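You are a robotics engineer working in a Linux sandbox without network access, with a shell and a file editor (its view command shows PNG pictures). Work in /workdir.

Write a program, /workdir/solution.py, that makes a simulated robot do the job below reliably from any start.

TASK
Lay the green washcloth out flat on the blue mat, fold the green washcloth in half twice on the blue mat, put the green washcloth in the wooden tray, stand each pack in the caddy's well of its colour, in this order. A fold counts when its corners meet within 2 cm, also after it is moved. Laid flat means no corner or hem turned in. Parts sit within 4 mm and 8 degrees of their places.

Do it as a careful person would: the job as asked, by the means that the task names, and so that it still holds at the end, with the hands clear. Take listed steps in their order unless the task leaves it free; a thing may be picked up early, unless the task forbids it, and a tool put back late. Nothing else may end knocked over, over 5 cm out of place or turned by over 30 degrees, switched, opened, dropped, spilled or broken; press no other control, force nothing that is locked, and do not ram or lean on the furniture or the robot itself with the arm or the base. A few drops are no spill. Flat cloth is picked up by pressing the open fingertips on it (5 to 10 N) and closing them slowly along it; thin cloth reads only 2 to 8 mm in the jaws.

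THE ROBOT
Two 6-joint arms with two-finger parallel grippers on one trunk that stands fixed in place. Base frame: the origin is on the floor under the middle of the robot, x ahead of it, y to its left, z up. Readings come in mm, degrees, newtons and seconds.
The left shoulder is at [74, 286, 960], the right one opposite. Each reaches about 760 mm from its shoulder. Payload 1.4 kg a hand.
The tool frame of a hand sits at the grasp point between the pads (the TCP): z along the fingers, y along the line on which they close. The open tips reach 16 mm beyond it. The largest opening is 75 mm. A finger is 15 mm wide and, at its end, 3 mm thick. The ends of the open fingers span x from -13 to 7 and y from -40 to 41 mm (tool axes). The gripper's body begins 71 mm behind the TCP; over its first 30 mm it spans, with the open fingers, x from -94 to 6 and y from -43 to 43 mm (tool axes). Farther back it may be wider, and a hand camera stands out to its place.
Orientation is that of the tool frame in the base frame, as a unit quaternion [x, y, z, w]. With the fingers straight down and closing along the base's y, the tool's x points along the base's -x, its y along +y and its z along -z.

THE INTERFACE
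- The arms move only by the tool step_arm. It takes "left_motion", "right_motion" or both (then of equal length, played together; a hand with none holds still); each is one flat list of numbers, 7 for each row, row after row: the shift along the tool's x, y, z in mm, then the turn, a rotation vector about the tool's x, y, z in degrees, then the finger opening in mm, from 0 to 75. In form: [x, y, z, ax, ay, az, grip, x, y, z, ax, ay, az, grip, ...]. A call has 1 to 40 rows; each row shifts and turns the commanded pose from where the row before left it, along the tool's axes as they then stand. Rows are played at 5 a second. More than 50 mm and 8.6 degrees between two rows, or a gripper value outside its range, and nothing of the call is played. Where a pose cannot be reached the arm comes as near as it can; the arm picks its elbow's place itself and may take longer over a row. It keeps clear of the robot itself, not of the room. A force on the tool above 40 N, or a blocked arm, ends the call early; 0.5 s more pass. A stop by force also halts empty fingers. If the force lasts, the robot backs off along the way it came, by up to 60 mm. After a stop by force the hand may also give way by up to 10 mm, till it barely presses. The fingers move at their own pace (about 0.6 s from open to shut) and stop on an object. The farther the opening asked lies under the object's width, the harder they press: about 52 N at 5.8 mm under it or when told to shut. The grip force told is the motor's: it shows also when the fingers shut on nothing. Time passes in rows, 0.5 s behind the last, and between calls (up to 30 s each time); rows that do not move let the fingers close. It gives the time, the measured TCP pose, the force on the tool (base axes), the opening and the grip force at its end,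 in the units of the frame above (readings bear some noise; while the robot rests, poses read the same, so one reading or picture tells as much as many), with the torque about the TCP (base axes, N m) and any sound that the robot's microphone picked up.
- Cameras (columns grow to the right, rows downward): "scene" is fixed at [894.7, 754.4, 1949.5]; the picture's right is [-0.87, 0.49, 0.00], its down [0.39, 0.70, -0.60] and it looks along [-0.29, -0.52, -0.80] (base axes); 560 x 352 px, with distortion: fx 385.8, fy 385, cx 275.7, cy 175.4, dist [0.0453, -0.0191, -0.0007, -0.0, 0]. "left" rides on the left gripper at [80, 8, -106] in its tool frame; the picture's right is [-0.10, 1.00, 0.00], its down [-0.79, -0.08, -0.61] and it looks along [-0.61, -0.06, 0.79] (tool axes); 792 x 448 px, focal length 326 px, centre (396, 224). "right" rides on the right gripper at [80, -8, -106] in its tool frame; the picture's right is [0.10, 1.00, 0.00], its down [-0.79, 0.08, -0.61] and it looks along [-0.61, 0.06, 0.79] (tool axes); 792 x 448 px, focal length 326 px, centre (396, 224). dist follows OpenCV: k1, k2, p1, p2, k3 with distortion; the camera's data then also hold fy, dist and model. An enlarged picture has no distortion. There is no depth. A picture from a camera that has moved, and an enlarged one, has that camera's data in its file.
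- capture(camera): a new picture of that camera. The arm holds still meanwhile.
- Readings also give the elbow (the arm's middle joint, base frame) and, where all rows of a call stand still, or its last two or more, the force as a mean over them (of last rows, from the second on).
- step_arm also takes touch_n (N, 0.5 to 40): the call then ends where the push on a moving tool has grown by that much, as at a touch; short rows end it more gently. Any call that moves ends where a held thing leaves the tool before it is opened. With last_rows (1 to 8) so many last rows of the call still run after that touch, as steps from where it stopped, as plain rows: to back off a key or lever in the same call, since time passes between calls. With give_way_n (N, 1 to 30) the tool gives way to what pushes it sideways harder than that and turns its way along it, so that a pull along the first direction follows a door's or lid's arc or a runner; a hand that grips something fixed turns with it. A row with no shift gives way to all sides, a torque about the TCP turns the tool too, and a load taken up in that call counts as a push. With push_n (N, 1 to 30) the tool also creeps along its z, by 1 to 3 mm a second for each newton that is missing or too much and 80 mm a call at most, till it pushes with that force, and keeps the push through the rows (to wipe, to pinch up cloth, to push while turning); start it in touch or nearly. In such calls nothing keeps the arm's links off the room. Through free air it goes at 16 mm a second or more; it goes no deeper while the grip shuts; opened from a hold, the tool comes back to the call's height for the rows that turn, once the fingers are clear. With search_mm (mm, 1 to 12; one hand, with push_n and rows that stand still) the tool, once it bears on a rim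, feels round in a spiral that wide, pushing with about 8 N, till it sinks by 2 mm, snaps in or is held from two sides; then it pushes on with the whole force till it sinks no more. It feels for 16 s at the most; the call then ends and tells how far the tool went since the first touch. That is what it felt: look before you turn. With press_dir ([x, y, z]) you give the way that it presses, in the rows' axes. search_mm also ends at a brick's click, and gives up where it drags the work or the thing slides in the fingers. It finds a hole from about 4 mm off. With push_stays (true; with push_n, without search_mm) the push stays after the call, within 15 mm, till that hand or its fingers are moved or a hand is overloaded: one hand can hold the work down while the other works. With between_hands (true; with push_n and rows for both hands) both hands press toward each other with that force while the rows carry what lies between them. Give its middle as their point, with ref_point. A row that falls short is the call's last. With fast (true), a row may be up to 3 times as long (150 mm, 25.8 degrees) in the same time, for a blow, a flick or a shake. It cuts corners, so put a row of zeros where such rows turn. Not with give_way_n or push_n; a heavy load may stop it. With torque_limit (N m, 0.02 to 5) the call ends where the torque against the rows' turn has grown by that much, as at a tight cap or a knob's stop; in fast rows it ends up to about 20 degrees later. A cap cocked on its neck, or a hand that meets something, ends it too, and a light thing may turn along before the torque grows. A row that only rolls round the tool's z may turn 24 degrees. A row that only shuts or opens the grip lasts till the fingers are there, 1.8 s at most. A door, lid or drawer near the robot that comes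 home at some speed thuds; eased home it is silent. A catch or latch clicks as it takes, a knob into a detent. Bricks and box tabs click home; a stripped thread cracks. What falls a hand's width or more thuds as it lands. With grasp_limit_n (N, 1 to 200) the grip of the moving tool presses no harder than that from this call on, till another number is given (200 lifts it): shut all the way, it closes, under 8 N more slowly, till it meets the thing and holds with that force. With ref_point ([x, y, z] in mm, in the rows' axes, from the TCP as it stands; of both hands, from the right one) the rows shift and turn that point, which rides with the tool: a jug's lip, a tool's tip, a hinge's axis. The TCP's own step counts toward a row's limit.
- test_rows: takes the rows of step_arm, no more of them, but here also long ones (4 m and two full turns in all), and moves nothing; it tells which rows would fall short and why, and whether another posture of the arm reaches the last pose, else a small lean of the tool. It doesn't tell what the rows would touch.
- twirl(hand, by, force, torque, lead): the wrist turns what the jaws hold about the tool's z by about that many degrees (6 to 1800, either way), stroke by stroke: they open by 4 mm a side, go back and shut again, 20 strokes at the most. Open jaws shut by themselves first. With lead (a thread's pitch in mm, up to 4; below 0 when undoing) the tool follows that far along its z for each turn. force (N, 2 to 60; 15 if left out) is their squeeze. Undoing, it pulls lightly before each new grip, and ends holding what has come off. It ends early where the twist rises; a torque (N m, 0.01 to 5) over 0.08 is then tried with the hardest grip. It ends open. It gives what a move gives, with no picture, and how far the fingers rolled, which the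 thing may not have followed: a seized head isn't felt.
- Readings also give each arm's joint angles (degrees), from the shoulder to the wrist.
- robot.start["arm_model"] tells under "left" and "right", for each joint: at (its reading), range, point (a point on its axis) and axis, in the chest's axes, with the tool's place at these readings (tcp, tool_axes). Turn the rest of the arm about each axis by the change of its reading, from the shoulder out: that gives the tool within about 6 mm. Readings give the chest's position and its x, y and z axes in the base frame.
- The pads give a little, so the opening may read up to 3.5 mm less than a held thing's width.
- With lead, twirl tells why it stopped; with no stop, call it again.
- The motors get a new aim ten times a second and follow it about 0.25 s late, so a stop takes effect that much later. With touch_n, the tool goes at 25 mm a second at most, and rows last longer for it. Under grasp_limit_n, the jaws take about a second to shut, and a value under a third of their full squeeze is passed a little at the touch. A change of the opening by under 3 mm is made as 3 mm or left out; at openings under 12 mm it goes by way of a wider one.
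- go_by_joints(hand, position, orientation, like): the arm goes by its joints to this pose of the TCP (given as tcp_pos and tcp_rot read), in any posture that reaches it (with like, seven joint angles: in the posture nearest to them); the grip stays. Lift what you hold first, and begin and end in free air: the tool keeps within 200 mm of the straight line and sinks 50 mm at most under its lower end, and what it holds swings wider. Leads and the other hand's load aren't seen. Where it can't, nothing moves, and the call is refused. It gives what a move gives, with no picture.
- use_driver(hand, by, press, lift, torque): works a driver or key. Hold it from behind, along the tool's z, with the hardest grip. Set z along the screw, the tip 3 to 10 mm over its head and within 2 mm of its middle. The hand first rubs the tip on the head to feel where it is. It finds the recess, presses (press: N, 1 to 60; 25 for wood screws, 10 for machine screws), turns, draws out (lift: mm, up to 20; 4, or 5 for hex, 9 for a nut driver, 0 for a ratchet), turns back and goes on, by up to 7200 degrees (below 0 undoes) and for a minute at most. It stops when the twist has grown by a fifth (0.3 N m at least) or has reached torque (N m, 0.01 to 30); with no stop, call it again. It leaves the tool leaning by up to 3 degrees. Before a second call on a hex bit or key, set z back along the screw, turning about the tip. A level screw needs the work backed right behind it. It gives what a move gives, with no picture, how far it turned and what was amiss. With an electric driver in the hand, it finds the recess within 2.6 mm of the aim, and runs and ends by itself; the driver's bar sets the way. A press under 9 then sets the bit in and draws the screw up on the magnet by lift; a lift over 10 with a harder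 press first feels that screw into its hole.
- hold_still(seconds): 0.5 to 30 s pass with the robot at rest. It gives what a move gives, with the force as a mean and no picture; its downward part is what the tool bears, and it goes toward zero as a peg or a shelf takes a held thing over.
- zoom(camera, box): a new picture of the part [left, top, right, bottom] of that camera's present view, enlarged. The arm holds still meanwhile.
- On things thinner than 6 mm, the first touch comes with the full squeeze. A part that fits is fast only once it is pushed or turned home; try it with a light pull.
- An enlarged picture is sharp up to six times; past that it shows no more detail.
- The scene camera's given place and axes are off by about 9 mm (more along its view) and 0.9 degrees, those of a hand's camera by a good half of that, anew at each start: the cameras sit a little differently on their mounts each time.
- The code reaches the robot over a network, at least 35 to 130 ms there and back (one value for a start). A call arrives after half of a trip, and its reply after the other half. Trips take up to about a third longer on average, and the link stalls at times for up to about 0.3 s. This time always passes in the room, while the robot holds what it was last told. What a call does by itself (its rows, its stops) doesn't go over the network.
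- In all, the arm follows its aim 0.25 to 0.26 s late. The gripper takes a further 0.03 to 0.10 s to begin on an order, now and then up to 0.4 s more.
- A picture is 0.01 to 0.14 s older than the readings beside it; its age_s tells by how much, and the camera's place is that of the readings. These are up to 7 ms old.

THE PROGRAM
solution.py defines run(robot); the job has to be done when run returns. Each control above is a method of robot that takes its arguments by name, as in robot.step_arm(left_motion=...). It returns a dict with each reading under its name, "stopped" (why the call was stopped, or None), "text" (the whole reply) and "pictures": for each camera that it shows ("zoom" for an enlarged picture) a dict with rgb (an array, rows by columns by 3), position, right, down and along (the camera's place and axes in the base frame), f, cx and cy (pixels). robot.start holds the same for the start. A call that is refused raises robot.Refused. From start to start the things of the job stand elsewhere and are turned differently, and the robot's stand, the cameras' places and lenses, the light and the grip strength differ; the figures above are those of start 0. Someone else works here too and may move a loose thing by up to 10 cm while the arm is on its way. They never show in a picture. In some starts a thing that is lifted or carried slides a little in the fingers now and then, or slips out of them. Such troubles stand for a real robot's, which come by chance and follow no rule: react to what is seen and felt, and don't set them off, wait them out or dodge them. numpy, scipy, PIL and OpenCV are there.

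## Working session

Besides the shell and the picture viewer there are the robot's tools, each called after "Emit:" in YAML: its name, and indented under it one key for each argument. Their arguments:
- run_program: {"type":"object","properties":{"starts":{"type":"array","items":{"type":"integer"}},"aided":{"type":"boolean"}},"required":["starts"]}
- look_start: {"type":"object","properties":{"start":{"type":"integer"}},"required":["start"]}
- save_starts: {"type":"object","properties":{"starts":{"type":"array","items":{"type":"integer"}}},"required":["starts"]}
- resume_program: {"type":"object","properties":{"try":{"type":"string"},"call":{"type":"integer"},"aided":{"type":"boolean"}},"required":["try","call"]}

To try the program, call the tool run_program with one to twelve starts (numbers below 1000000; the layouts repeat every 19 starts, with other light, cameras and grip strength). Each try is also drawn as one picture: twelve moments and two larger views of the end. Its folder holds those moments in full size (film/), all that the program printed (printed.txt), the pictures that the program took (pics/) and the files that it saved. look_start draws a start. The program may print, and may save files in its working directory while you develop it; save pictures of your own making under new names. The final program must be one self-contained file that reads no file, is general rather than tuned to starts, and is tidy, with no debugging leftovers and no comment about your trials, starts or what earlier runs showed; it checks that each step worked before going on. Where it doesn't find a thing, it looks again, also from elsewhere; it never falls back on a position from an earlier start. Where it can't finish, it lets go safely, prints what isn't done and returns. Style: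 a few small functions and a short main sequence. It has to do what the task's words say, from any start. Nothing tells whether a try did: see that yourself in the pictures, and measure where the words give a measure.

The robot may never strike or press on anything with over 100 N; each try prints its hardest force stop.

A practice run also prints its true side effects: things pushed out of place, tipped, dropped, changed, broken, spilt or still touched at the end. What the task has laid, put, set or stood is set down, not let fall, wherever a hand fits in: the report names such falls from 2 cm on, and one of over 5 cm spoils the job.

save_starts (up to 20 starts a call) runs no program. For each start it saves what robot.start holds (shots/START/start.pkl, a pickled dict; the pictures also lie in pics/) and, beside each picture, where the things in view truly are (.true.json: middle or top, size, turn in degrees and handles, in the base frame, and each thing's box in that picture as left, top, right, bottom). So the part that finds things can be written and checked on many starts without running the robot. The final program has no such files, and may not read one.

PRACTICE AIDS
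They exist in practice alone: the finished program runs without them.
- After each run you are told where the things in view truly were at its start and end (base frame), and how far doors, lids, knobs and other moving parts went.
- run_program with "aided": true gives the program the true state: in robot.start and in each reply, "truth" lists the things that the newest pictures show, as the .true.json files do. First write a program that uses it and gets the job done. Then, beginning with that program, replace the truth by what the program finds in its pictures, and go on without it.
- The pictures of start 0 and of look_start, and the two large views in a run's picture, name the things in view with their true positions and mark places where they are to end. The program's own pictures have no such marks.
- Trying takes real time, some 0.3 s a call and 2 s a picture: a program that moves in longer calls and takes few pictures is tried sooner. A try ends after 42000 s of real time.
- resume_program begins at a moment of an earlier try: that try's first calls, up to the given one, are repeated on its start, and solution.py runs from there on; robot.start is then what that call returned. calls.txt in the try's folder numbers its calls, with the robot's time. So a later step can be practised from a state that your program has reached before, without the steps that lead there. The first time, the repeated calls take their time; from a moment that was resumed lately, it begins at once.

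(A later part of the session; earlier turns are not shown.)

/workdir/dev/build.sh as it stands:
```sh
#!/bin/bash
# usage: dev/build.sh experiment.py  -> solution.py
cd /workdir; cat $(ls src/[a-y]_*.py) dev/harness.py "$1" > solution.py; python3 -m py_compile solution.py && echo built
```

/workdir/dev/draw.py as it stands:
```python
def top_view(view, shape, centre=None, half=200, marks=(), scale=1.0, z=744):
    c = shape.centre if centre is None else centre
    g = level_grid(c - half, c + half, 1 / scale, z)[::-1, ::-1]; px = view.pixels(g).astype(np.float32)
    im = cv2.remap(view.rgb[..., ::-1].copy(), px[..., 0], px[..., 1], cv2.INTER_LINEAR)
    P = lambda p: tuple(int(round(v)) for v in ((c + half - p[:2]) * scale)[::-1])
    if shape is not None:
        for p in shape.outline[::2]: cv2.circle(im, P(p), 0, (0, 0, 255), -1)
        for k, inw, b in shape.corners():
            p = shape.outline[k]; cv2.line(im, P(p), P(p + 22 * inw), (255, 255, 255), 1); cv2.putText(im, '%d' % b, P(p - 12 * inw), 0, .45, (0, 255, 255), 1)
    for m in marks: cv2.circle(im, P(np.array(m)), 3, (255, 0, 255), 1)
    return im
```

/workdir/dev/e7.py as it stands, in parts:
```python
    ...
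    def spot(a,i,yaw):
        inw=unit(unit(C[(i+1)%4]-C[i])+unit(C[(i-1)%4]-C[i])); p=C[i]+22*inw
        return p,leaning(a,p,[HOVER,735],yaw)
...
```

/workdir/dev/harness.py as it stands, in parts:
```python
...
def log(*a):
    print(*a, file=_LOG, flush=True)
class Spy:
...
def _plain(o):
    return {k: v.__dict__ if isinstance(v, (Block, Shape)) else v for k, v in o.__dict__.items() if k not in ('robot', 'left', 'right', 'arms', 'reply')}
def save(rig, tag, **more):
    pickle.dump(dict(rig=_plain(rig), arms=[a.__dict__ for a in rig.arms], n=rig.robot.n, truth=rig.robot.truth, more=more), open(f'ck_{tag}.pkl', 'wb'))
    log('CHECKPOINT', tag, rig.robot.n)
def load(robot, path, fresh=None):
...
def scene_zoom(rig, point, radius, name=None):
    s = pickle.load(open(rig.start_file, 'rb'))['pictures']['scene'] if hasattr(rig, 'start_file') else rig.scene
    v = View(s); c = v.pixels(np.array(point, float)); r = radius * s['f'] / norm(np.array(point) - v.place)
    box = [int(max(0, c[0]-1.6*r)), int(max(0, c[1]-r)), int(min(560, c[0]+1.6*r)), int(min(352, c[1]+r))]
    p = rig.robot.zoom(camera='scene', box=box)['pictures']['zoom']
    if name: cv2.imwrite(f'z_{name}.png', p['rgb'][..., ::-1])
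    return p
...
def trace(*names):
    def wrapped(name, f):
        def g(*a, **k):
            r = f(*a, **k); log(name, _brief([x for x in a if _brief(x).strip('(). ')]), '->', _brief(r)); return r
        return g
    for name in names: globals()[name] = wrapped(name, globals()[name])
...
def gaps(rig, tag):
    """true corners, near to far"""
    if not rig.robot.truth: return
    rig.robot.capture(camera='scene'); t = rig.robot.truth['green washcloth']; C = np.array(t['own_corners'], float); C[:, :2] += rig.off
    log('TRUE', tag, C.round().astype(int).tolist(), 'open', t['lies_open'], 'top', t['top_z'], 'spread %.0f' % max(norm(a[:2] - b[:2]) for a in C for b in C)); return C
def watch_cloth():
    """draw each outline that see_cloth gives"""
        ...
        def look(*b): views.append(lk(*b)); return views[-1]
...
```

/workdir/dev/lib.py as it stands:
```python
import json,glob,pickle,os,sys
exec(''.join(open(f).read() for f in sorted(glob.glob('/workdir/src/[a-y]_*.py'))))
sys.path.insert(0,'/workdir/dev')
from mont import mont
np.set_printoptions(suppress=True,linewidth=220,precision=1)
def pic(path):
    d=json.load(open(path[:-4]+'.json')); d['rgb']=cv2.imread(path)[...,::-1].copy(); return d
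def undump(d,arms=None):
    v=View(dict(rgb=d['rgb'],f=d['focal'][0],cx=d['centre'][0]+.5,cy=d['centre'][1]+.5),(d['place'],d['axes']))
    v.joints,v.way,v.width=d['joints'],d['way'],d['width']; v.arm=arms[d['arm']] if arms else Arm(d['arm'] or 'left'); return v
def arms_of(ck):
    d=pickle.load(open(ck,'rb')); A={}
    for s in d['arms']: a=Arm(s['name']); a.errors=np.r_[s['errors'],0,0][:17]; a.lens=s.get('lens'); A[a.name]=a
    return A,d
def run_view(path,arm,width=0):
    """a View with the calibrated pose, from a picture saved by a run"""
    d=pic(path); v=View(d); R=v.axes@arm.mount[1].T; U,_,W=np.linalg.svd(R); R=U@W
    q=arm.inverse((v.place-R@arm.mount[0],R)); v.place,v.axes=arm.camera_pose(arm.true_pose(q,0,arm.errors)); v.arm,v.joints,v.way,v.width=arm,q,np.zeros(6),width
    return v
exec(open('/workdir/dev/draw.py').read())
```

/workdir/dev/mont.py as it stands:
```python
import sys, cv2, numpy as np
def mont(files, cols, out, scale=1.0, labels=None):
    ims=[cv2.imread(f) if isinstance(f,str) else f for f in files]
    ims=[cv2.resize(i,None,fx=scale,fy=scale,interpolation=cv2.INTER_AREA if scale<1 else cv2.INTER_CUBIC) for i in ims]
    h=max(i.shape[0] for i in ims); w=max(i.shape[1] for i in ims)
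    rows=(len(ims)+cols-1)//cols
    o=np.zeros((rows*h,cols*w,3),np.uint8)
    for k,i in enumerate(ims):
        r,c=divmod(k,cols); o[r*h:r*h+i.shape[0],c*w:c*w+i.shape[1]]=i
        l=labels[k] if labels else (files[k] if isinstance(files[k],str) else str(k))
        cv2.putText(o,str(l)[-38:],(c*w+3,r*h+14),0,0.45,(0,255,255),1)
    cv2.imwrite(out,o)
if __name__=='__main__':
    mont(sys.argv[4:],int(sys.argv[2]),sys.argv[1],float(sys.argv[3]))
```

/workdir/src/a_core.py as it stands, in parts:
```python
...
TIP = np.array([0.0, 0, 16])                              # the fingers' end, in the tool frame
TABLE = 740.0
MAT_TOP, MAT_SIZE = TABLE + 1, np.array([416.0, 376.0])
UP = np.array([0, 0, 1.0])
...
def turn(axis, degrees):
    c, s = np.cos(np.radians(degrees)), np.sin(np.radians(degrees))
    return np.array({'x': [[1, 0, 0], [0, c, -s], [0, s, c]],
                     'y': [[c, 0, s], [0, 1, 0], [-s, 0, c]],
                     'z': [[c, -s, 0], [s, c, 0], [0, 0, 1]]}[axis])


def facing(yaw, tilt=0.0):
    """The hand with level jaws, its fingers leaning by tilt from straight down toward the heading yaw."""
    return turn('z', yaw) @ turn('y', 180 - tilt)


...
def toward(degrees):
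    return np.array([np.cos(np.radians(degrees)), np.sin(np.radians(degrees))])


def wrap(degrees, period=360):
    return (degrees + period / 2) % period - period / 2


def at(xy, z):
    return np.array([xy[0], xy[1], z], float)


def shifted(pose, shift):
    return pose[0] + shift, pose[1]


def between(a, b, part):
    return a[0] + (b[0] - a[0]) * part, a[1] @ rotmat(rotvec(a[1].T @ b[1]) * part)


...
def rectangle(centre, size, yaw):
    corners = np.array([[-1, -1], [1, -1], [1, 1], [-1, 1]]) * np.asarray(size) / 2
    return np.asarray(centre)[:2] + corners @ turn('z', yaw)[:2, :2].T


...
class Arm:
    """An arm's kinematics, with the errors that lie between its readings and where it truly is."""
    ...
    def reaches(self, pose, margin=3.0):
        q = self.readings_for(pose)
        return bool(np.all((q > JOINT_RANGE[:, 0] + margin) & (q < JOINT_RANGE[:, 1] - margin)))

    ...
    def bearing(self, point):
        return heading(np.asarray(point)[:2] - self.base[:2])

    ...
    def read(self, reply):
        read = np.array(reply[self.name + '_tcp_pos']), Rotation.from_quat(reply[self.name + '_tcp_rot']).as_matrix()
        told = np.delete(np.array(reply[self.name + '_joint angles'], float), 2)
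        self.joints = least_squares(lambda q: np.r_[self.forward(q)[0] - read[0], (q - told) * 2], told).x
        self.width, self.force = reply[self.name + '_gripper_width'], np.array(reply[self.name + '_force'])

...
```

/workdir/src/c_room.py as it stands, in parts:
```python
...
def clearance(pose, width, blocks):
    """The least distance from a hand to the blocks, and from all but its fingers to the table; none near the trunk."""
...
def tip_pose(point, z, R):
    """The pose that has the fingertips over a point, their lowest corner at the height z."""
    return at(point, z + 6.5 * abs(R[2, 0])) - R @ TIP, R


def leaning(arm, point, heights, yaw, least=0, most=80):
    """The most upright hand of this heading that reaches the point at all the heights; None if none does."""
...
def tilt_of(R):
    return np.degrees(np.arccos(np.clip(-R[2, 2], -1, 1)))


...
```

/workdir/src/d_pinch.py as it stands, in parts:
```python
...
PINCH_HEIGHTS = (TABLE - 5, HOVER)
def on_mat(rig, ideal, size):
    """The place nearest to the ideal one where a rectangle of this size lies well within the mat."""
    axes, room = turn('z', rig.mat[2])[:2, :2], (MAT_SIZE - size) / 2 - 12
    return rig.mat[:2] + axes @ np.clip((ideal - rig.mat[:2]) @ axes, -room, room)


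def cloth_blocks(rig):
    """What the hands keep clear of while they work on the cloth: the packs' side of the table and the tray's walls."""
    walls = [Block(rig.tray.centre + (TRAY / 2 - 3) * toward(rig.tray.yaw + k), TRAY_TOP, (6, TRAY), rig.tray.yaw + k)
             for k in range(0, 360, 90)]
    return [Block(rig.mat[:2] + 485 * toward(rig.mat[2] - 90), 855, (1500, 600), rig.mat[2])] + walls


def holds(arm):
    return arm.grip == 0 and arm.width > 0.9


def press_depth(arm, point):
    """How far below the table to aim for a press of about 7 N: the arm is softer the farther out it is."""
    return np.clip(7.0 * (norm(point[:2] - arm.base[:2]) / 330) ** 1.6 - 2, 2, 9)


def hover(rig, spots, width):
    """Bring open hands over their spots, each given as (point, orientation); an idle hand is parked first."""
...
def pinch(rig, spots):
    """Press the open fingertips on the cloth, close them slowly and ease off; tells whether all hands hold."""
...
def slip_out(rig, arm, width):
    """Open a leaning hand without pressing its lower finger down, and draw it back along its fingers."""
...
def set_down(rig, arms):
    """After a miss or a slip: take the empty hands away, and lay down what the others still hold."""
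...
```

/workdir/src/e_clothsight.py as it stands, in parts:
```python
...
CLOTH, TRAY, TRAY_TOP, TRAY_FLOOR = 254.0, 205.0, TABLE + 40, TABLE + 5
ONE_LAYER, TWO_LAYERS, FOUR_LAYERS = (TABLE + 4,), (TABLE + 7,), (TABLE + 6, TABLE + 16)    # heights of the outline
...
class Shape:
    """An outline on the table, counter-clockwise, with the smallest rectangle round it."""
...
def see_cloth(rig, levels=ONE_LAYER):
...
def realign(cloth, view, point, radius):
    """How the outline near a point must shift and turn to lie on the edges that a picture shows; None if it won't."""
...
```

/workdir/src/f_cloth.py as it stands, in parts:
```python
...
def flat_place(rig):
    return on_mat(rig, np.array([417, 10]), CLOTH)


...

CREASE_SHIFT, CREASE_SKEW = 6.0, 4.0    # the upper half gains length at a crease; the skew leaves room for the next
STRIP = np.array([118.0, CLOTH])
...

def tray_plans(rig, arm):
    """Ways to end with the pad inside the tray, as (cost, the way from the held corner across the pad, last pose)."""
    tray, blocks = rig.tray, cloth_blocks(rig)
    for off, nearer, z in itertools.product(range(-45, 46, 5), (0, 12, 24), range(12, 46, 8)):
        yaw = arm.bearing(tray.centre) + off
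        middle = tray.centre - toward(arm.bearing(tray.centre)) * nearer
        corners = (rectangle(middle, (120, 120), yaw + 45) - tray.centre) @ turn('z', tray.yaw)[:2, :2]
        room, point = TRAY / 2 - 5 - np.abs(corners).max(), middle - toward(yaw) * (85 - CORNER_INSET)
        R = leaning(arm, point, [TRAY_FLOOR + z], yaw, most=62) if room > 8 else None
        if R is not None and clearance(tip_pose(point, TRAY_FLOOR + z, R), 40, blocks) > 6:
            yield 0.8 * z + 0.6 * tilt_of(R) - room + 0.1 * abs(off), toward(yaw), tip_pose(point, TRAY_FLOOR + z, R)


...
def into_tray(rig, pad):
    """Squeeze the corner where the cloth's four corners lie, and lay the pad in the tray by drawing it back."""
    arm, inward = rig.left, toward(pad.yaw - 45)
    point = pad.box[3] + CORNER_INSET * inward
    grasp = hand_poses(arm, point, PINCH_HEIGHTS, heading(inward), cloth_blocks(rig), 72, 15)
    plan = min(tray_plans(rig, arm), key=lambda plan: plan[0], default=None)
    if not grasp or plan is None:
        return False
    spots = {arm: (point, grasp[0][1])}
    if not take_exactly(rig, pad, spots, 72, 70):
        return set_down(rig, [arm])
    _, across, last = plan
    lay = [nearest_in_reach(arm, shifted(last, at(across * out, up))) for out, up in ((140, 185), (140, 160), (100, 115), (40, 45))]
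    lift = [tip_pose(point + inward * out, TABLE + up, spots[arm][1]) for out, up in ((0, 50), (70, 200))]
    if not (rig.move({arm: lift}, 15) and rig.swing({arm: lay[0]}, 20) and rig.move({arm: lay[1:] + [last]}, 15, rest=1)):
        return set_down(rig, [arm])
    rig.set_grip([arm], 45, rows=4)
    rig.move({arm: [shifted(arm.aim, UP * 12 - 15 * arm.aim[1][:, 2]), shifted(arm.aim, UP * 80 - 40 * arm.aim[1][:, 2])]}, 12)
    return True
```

View /tmp/m.png

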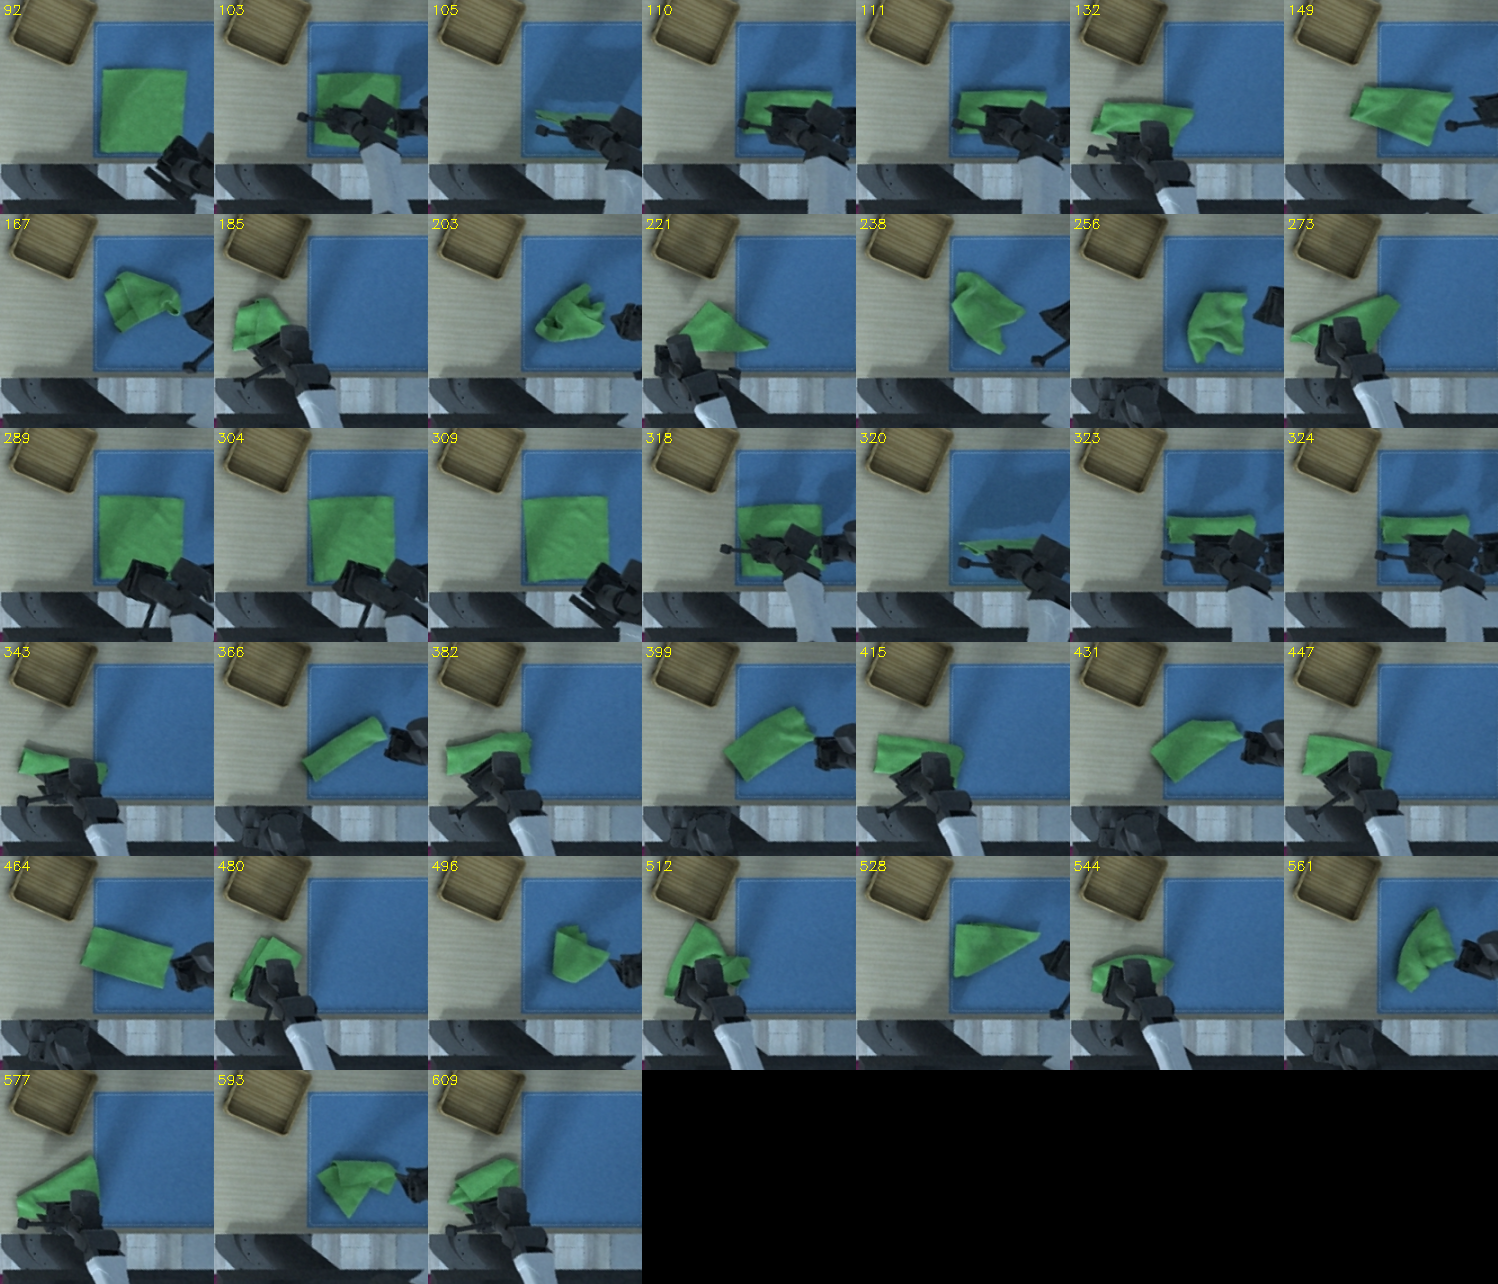

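```bash
cd /workdir && python3 - <<'EOF'
p='/workdir/src/f_cloth.py'; s=open(p).read()
a=s.index("CREASE_SHIFT, CREASE_SKEW"); b=s.index("def tray_plans")
s=s[:a]+'''STRIP = np.array([130.0, CLOTH + 8])
FLAP_WIDTH, FLAP_INSET, FLAP_LEAN = 48.0, 20.0, 50.0
FOLDS = ({'foot': 42.0, 'rise': 85.0, 'aside': 7.0}, {'foot': 42.0, 'rise': 78.0, 'aside': 0.0})


def take_exactly(rig, arm, cloth, spot, width, radius):
    """Pinch at a spot that the hand's camera has checked from just above; gives the point, or None if that fails."""
    hover(rig, {arm: spot}, width)
    fit = realign(cloth, rig.look(arm), spot[0], radius)
    if fit is not None and pinch(rig, {arm: (spot[0] + fit[:2], spot[1])}):
        return spot[0] + fit[:2]
    set_down(rig, [arm])
    return None


def flap_poses(arm, middle, yaw, way):
    """A hand's first and last orientation for folding about a middle, to the left (way 1) or the right, and their cost."""
    across = way * toward(yaw + 90)
    first = leaning(arm, middle - across * (CLOTH / 2 - FLAP_INSET), PINCH_HEIGHTS, yaw, most=48)
    for tilt in range(0, 49, 3) if first is not None else ():
        last = turn('z', yaw) @ turn('x', -way * FLAP_LEAN) @ facing(0, tilt)
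        if all(arm.reaches(tip_pose(middle + across * out, z, last)) for out, z in ((85, TABLE + 15), (85, TABLE + 100))):
            return max(tilt, 1.2 * tilt_of(first)), first, last
    return np.inf, None, None


def fold(rig, arm, cloth, middle, way, foot, rise, aside):
    """Carry one end of the cloth over to the other, leaning the hand so that the flap springs open flat."""
    _, first, last = flap_poses(arm, middle, cloth.yaw, way)
    ahead, across = toward(cloth.yaw), way * toward(cloth.yaw + 90)
    start = middle - across * (cloth.size[1] / 2 - FLAP_INSET)
    start = None if first is None else take_exactly(rig, arm, cloth, (start, first), FLAP_WIDTH, 150)
    if start is None:
        return False
    end = middle + across * cloth.size[1] / 2

    def arc(parts, shift):
        poses, goal = [], end + shift - across * foot + ahead * aside
        for part in parts:
            R = between((start, first), (start, last), part)[1]
            point = start + (goal - start) * (1 - np.cos(np.pi * part)) / 2
            poses.append((at(point, TABLE + 18 + rise * np.sin(np.pi * part)) - R @ TIP, R))
        return rig.move({arm: poses}, 15, rest=1) and holds(arm)

    if not arc(np.linspace(0.1, 0.8, 8), -15 * across):
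        return set_down(rig, [arm])
    fit = realign(cloth, rig.look(arm), end, 150)
    arc([0.9, 1], -15 * across if fit is None else fit[:2])
    slip_out(rig, arm, 36)
    return True


def fold_once(rig, cloth):
    """Fold sideways with whichever hand reaches better; gives the heading in which the open edge lies, or None."""
    arm = min(rig.arms, key=lambda arm: flap_poses(arm, cloth.centre, cloth.yaw, arm.side)[0])
    how = {**FOLDS[0], 'aside': FOLDS[0]['aside'] * arm.side}
    return cloth.yaw + 90 * arm.side if fold(rig, arm, cloth, cloth.centre, arm.side, **how) else None


def second_fold_plans(rig):
    """Where and how the strip may lie for a fold to the left, as (cost, hand, the strip's middle, its heading)."""
    for arm, yaw in itertools.product(rig.arms, range(-30, 37, 6)):
        size = np.ptp(rectangle((0, 0), STRIP, yaw - rig.mat[2]), axis=0)
        middle = on_mat(rig, arm.base[:2] + 400 * toward(yaw - 35 * arm.side), size)
        middle = on_mat(rig, np.array([max(middle[0], 385), middle[1]]), size)
        cost = flap_poses(arm, middle - 14 * toward(yaw), yaw, 1)[0]
        yield cost + 0.15 * abs(yaw) + 8 * (arm is rig.right), arm, middle, yaw


def slide(rig, cloth, goal, turned):
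    """Press the open fingertips on the cloth, and slide it to a goal while turning it by so many degrees."""
    plans, long = [], turn('z', cloth.yaw)[:2, cloth.size.argmax()]
    for arm, along, off in itertools.product(rig.arms, (0, -35, 35, -70, 70), range(-60, 61, 15)):
        ends = cloth.centre + along * long, goal + along * turn('z', turned)[:2, :2] @ long
        yaw = arm.bearing(cloth.centre) + off - turned / 2
        Rs = [leaning(arm, point, PINCH_HEIGHTS, yaw + part * turned, most=42) for part, point in enumerate(ends)]
        if all(R is not None and clearance(tip_pose(point, TABLE, R), 70, cloth_blocks(rig)) > 9 for point, R in zip(ends, Rs)):
            plans.append((max(map(tilt_of, Rs)) + 0.2 * abs(along) + 0.1 * abs(off), arm, ends, Rs))
    if not plans:
        return False
    _, arm, ends, Rs = min(plans, key=lambda plan: plan[0])
    hover(rig, {arm: (ends[0], Rs[0])}, 70)
    first, last = (tip_pose(point, MAT_TOP + SLIDE_PRESS - press_depth(arm, point), R) for point, R in zip(ends, Rs))
    rig.move({arm: [shifted(first, UP * 30), first]}, 10)
    rig.move({arm: [last]}, 10, rest=1)
    rig.move({arm: [shifted(last, UP * 25), shifted(last, UP * 100)]}, 15)
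    return True


SLIDE_PRESS = 6.0


def turn_strip(rig, strip, opening):
    """Slide the strip round till its open edge faces the robot; gives the hand for the next fold."""
    _, arm, middle, yaw = min(second_fold_plans(rig), key=lambda plan: plan[0])
    slide(rig, strip, middle, wrap(yaw + 180 - strip.yaw - wrap(opening - strip.yaw + 45) // 90 * 90))
    return arm


def fold_again(rig, arm, strip):
    middle = strip.centre - toward(strip.yaw) * (strip.size[0] / 2 - 50)
    return fold(rig, arm, strip, middle, 1, **FOLDS[1])


'''+s[b:]
s=s.replace('''    spots = {arm: (point, grasp[0][1])}
    if not take_exactly(rig, pad, spots, 72, 70):
        return set_down(rig, [arm])
''','''    point = take_exactly(rig, arm, pad, (point, grasp[0][1]), 72, 70)
    if point is None:
        return False
''').replace("TABLE + up, spots[arm][1])","TABLE + up, grasp[0][1])")
open(p,'w').write(s)
EOF
cat > dev/t_c4.py <<'EOF'
exec(open('/workdir/dev/lib.py').read())
class R_: pass
def mk(P): return Shape(np.concatenate([np.linspace(a,b,60) for a,b in zip(P,np.roll(P,-1,0))]),ONE_LAYER,[])
Ls=pickle.load(open('dev/layouts.pkl','rb')); done=set()
for k,l in (Ls.items() if isinstance(Ls,dict) else enumerate(Ls)):
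    if tuple(l['mat'].round()) in done: continue
    done.add(tuple(l['mat'].round()))
    rig=R_(); rig.mat=np.r_[l['mat'],0]; rig.left,rig.right=rig.arms=Arm('left'),Arm('right'); rig.tray=mk(rectangle(l['tray'],(205,205),l['yaw']))
    c=flat_place(rig); P=sorted(second_fold_plans(rig),key=lambda p:p[0])
    print(k,l['mat'].round(),c,'fold1',[round(min(99,flap_poses(a,c,0,a.side)[0])) for a in rig.arms],'fold2',[[(round(min(p[0],99)),a.name,p[2].round(),p[3]) for p in P if p[1] is a][0] for a in rig.arms])
EOF
python3 dev/t_c4.py
cat >> dev/harness.py <<'EOF'
def layers(rig, tag, yaw=None):
    """true corners from the bottom up, about their middle, in the axes of yaw"""
    C = gaps(rig, tag)
    if C is None: return
    P = (C[:, :2] - C[:, :2].mean(0)) @ turn('z', yaw or 0)[:2, :2]
    log('   ', tag, ' '.join('%s(%.0f,%.0f|%d)' % (n, *p, z) for n, p, z in zip('DCBA', P, C[:, 2]))); return C
def job():
    import json, fcntl
    with open('/workdir/dev/queue.json', 'r+') as f:
        fcntl.flock(f, fcntl.LOCK_EX); q = json.load(f); f.seek(0); f.truncate(); json.dump(q[1:], f)
    log('JOB', q[0]); return q[0]
def limit(rig, seconds):
    inner, t0 = rig.play, time.time()
    def play(*a, **k):
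        if time.time() - t0 > seconds: raise RuntimeError('time limit')
        return inner(*a, **k)
    rig.play = play
EOF
sed -i "s/if k not in ('robot', 'left', 'right', 'arms', 'reply')/if k not in ('robot', 'left', 'right', 'arms', 'reply', 'play', 'look')/" dev/harness.py
cat > dev/e19.py <<'EOF'
watch_cloth(); trace('pinch','realign','slide')
def run(robot):
    rig,_=load(robot,'/workdir/runs/025_start12/ck_laid.pkl'); L,R=rig.arms; limit(rig,900)
    rig.scene=pickle.load(open('/workdir/shots/12/start.pkl','rb'))['pictures']['scene']
    try:
        cloth=see_cloth(rig)
        mv=rig.move; n=[0]
        def move(*a,**k):
            r=mv(*a,**k); n[0]+=1
            if n[0] in (4,5): scene_zoom(rig,at(cloth.centre,790),170,'f%d'%n[0])
            return r
        rig.move=move; o=fold_once(rig,cloth); del rig.move; layers(rig,'fold1'); strip=see_cloth(rig,TWO_LAYERS); save(rig,'fold1')
        arm=turn_strip(rig,strip,o); strip=see_cloth(rig,TWO_LAYERS); layers(rig,'turned',strip.yaw); save(rig,'turned')
        fold_again(rig,arm,strip); pad=see_cloth(rig,FOUR_LAYERS); layers(rig,'fold2',pad.yaw); save(rig,'fold2')
    except Exception:
        log(traceback.format_exc()); print('EXC')
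EOF
dev/build.sh dev/e19.py
```

```text
0 [ 578. -100.] [509. -51.] fold1 [99, 32] fold2 [(40, 'left', array([495., -70.]), -24), (28, 'right', array([512., -68.]), 36)]
1 [428. -50.] [417.  -1.] fold1 [25, 22] fold2 [(10, 'left', array([385., -19.]), -18), (28, 'right', array([385., -18.]), 36)]
2 [528.   0.] [459.  10.] fold1 [32, 36] fold2 [(0, 'left', array([397.,  45.]), 0), (40, 'right', array([462.,  32.]), 36)]
3 [528.  50.] [459.  10.] fold1 [32, 36] fold2 [(0, 'left', array([397.,  71.]), 0), (49, 'right', array([462.,  78.]), 36)]
4 [428.   0.] [417.  10.] fold1 [22, 25] fold2 [(0, 'left', array([388.,  45.]), 0), (37, 'right', array([385.,  32.]), 36)]
9 [ 578. -150.] [ 509. -101.] fold1 [99, 22] fold2 [(51, 'left', array([ 504., -120.]), -30), (22, 'right', array([ 504., -120.]), 30)]
10 [ 478. -100.] [417. -51.] fold1 [43, 7] fold2 [(23, 'left', array([404., -70.]), -30), (22, 'right', array([412., -68.]), 36)]
11 [ 378. -100.] [417. -51.] fold1 [43, 7] fold2 [(19, 'left', array([385., -70.]), -30), (22, 'right', array([385., -68.]), 36)]
12 [478. -50.] [417.  -1.] fold1 [25, 22] fold2 [(10, 'left', array([385., -19.]), -18), (28, 'right', array([412., -18.]), 36)]
16 [478.   0.] [417.  10.] fold1 [22, 25] fold2 [(0, 'left', array([388.,  45.]), 0), (40, 'right', array([412.,  32.]), 36)]
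17 [ 528. -100.] [459. -51.] fold1 [50, 22] fold2 [(30, 'left', array([454., -70.]), -30), (22, 'right', array([462., -68.]), 36)]
18 [ 428. -100.] [417. -51.] fold1 [43, 7] fold2 [(19, 'left', array([385., -70.]), -30), (22, 'right', array([385., -68.]), 36)]
built
```

Emit:
resume_program:
  try: "runs/025_start12"
  call: 72
  aided: true

```text
start 12: the program ran to its end; ended at 238 s after 54 calls; force stops 0; side effects: none; picture: runs/027_start12/film.png
truly, at the start (base frame, mm): green washcloth middle [384.0, 308.0, 757.0], its own corners [[472.0, 336.0, 752.0], [465.0, 249.0, 743.0], [446.0, 216.0, 756.0], [267.0, 372.0, 749.0]], 40% lying open; blue mat top [478.0, -50.0, 741.0], turned -90.0 degrees; towel basket top [685.0, 274.0, 745.0], turned -113.0 degrees; baby shampoo bottle middle [338.0, -337.0, 795.0], turned -120.0 degrees; hair rinse bottle middle [298.0, -413.0, 790.0], turned 119.0 degrees; curl spray can middle [398.0, -412.0, 792.0], turned -117.0 degrees; hair butter jar middle [367.0, -525.0, 767.0], turned 151.0 degrees; scalp oil bottle middle [333.0, -276.0, 775.0], turned 106.0 degrees; hair foam bottle middle [527.0, -518.0, 782.0], turned 109.0 degrees; white hair wash caddy middle [538.0, -360.0, 755.0], turned -90.0 degrees
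truly, at the end (base frame, mm): green washcloth middle [387.0, 16.0, 758.0], its own corners [[434.0, 43.0, 756.0], [438.0, -2.0, 756.0], [321.0, 72.0, 751.0], [324.0, 88.0, 744.0]], 25% lying open; blue mat top [478.0, -50.0, 741.0], turned -90.0 degrees; towel basket top [685.0, 274.0, 745.0], turned -113.0 degrees; baby shampoo bottle middle [338.0, -337.0, 795.0], turned -120.0 degrees; hair rinse bottle middle [298.0, -413.0, 790.0], turned 119.0 degrees; curl spray can middle [398.0, -412.0, 792.0], turned -117.0 degrees; hair butter jar middle [367.0, -525.0, 767.0], turned 151.0 degrees; scalp oil bottle middle [333.0, -276.0, 775.0], turned 106.0 degrees; hair foam bottle middle [527.0, -518.0, 782.0], turned 109.0 degrees; white hair wash caddy middle [538.0, -360.0, 755.0], turned -90.0 degrees
```

```bash
cd /workdir && ls && ls runs/027_start12 | head -50 && cat runs/027_start12/log.txt | cut -c1-220 | head -80
```

```text
__pycache__
dev
pics
runs
shots
solution.py
src
start0
calls.txt
ck_fold1.pkl
ck_fold2.pkl
ck_turned.pkl
film
film.png
log.txt
pics
printed.txt
solution.py
t_01.png
t_02.png
t_03.png
t_04.png
z_f4.png
z_f5.png
  #73 t=140.3 rt=0.4 capture  {'camera': 'scene'}
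  #74 t=141.8 rt=0.7 step_arm 3  l:[304.5, 28.5, 983.6] F[-0.6, -0.2, -0.8] w0.0 r:[295.1, -382.0, 1000.1] F[-0.8, -0.5, -0.1] w30.1
  #75 t=141.8 rt=0.6 capture  {'camera': 'left'}
  #76 t=143.8 rt=0.9 step_arm 5  l:[304.5, 28.2, 983.5] F[0.0, -0.5, 0.7] w74.5
  #77 t=143.8 rt=0.6 capture  {'camera': 'left'}
SEE 1 S([414.2, -7.1] [263.6, 254.0] yaw -2.3 a 0.99 u 0) views 2 lack 8.3 fill 0.958 [[289, 122], [543, 114], [537, -144], [282, -130]] [747.0, 746.0, 744.0, 744.0] 0.98 spread 364
  #78 t=147.7 rt=1.9 step_arm 15  l:[295.7, 376.7, 992.9] F[-0.9, -1.0, 0.2] w74.5
  #79 t=152.9 rt=2.7 step_arm 23  r:[411.0, 111.1, 842.6] F[-1.8, -1.8, -1.0] w47.9
  #80 t=152.9 rt=0.6 capture  {'camera': 'right'}
realign (S([414.2, -7.1] [263.6, 254.0] yaw -2.3 a 0.99 u 0) [418.5, 99.8] 150) -> [4.2, -3.1, 0.1]
  #81 t=154.7 rt=0.9 step_arm 5  r:[412.7, 107.6, 792.3] F[0.6, -0.5, 0.0] w47.9
  #82 t=156.1 rt=0.8 step_arm 4  r:[413.4, 105.9, 792.2] F[-1.8, -1.8, -0.5] w47.9
  #83 t=157.9 rt=2.8 step_arm 6  r:[414.7, 107.9, 767.0] F[-1.5, -1.7, 4.0] w47.9
  #84 t=162.9 rt=14.7 step_arm 13  r:[415.2, 107.4, 766.8] F[-2.7, -2.7, 4.0] w4.9
  #85 t=164.2 rt=3.8 step_arm 3  r:[417.5, 107.6, 782.7] F[0.1, -0.2, -0.1] w4.9
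pinch ({right:([422.7, 96.8] R(-2,15))}) -> True
  #86 t=168.2 rt=12.2 step_arm 17  r:[402.6, -71.4, 820.2] F[0.3, 0.2, 0.7] w4.5
  #87 t=168.2 rt=0.8 zoom  {'camera': 'scene', 'box': [180, 113, 325, 204]}
  #88 t=168.2 rt=1.2 capture  {'camera': 'right'}
realign (S([414.2, -7.1] [263.6, 254.0] yaw -2.3 a 0.99 u 0) [409.2, -134.0] 150) -> [5.5, 10.3, 0.4]
  #89 t=170.3 rt=5.3 step_arm 6  r:[407.7, -93.1, 771.3] F[-1.1, 0.6, 2.0] w4.5
  #90 t=170.3 rt=0.8 zoom  {'camera': 'scene', 'box': [180, 113, 325, 204]}
  #91 t=172.4 rt=3.9 step_arm 6  r:[405.2, -79.9, 781.8] F[1.7, 1.0, 0.1] w35.7
  #92 t=175.1 rt=4.0 step_arm 10  r:[404.3, -105.5, 864.3] F[-0.1, 0.3, -1.9] w35.7
  #93 t=175.1 rt=0.5 capture  {'camera': 'scene'}
TRUE fold1 [[335, -3, 758], [402, -2, 764], [538, -130, 744], [283, -120, 744]] open 0.49 top 791.0 spread 255
    fold1 D(-55,61|758) C(12,62|764) B(148,-66|744) A(-107,-56|744)
  #94 t=175.1 rt=0.4 capture  {'camera': 'scene'}
  #95 t=179.2 rt=2.2 step_arm 15  l:[324.4, -15.6, 945.9] F[-2.3, 0.3, -0.3] w0.0 r:[296.8, -382.5, 1001.3] F[1.0, 0.0, 0.9] w35.7
  #96 t=179.2 rt=0.6 capture  {'camera': 'left'}
  #97 t=181.8 rt=1.3 step_arm 5  l:[324.4, -15.6, 946.3] F[-1.0, 0.8, -1.6] w74.9
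  #98 t=181.8 rt=0.5 capture  {'camera': 'left'}
SEE 2 S([412.5, -54.3] [253.1, 134.8] yaw -1.5 a 0.48 u 0) views 2 lack 21.9 fill 0.913 [[335, -3], [402, -2], [538, -130], [283, -120]] [758.0, 764.0, 744.0, 744.0] 0.49 spread 255
CHECKPOINT fold1 98
  #99 t=185.9 rt=2.1 step_arm 15  l:[297.0, 378.7, 994.5] F[-0.5, 0.6, 1.2] w74.9
  #100 t=190.1 rt=2.5 step_arm 18  r:[407.5, -43.6, 838.3] F[-1.0, -1.5, -0.3] w69.6
  #101 t=192.3 rt=4.6 step_arm 8  r:[407.3, -44.4, 768.6] F[-1.1, 0.3, 6.6] w69.6
  #102 t=197.0 rt=20.0 step_arm 20  r:[389.9, -9.8, 770.2] F[1.7, -0.9, 5.2] w69.6
  #103 t=199.0 rt=4.8 step_arm 7  r:[385.5, -12.3, 859.0] F[-0.6, 0.3, -1.3] w69.6
slide (S([412.5, -54.3] [253.1, 134.8] yaw -1.5 a 0.48 u 0) [385.0, -15.8] -100.46) -> True
  #104 t=199.0 rt=0.5 capture  {'camera': 'scene'}
  #105 t=203.3 rt=1.9 step_arm 17  l:[332.3, 39.0, 900.9] F[0.4, -0.9, 0.8] w0.0 r:[296.4, -381.6, 1000.6] F[-0.4, 0.3, -0.6] w69.6
  #106 t=203.3 rt=0.6 capture  {'camera': 'left'}
  #107 t=205.8 rt=1.1 step_arm 5  l:[332.9, 38.9, 900.9] F[-0.2, -0.4, 0.8] w74.9
  #108 t=205.8 rt=0.5 capture  {'camera': 'left'}
SEE 3 S([389.7, -23.0] [131.8, 257.5] yaw -1.1 a 0.48 u 0) views 2 lack 20.1 fill 0.918 [[445, 50], [440, -9], [317, -154], [327, 101]] [759.0, 763.0, 744.0, 744.0] 0.48 spread 255
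  #109 t=205.8 rt=0.5 capture  {'camera': 'scene'}
TRUE turned [[445, 50, 759], [440, -9, 763], [317, -154, 744], [327, 101, 744]] open 0.48 top 787.0 spread 255
    turned D(62,54|759) C(58,-5|763) B(-62,-152|744) A(-57,103|744)
CHECKPOINT turned 109
  #110 t=209.8 rt=1.8 step_arm 15  l:[371.3, -125.4, 838.5] F[-0.9, 2.6, 0.4] w47.9
  #111 t=209.8 rt=0.5 capture  {'camera': 'left'}
realign (S([389.7, -23.0] [131.8, 257.5] yaw -1.1 a 0.48 u 0) [371.6, -131.4] 150) -> [-4.8, -4.4, -0.1]
  #112 t=211.6 rt=0.8 step_arm 5  l:[366.1, -128.7, 789.1] F[1.6, -1.7, 0.6] w47.9
  #113 t=213.4 rt=2.4 step_arm 6  l:[364.7, -128.9, 762.0] F[0.4, -1.0, 7.1] w47.9
  #114 t=218.7 rt=13.0 step_arm 13  l:[366.5, -128.0, 762.2] F[0.4, 0.5, 4.6] w4.2
  #115 t=219.9 rt=4.0 step_arm 3  l:[366.4, -126.4, 774.3] F[0.5, -1.4, -0.5] w3.8
pinch ({left:([366.8, -135.8] R(-1,18))}) -> True
  #116 t=224.4 rt=10.7 step_arm 19  l:[370.3, 48.0, 810.0] F[0.6, -0.2, 0.1] w3.8
  #117 t=224.4 rt=0.8 capture  {'camera': 'left'}
realign (S([389.7, -23.0] [131.8, 257.5] yaw -1.1 a 0.48 u 0) [376.3, 106.1] 150) -> [-2.2, -19.9, 0.3]
  #118 t=226.2 rt=5.3 step_arm 5  l:[373.2, 57.8, 770.5] F[-1.2, 0.2, 1.3] w3.8
  #119 t=228.2 rt=5.2 step_arm 7  l:[372.8, 48.1, 781.7] F[-0.1, 0.2, -0.6] w36.0
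  #120 t=231.0 rt=3.7 step_arm 10  l:[372.5, 75.8, 864.0] F[-0.8, -0.6, -0.8] w36.0
  #121 t=231.0 rt=0.6 capture  {'camera': 'scene'}
  #122 t=234.8 rt=1.9 step_arm 14  l:[306.2, 29.1, 966.4] F[0.0, 0.3, 0.0] w0.0 r:[295.6, -382.1, 1001.2] F[-0.7, 1.6, -1.1] w69.6
  #123 t=234.8 rt=0.6 capture  {'camera': 'left'}
  #124 t=237.4 rt=1.1 step_arm 5  l:[306.9, 29.8, 966.6] F[1.6, 0.5, 0.4] w74.9
  #125 t=237.4 rt=0.6 capture  {'camera': 'left'}
SEE 4 S([390.4, 25.3] [132.7, 127.6] yaw -0.1 a 0.24 u 0) views 2 lack 13.6 fill 0.898 [[434, 43], [438, -2], [321, 72], [324, 88]] [756.0, 756.0, 751.0, 744.0] 0.25 spread 145
  #126 t=237.4 rt=0.4 capture  {'camera': 'scene'}
TRUE fold2 [[434, 43, 756], [438, -2, 756], [321, 72, 751], [324, 88, 744]] open 0.25 top 794.0 spread 145
    fold2 D(55,-7|756) C(59,-52|756) B(-58,22|751) A(-55,38|744)
CHECKPOINT fold2 126
```

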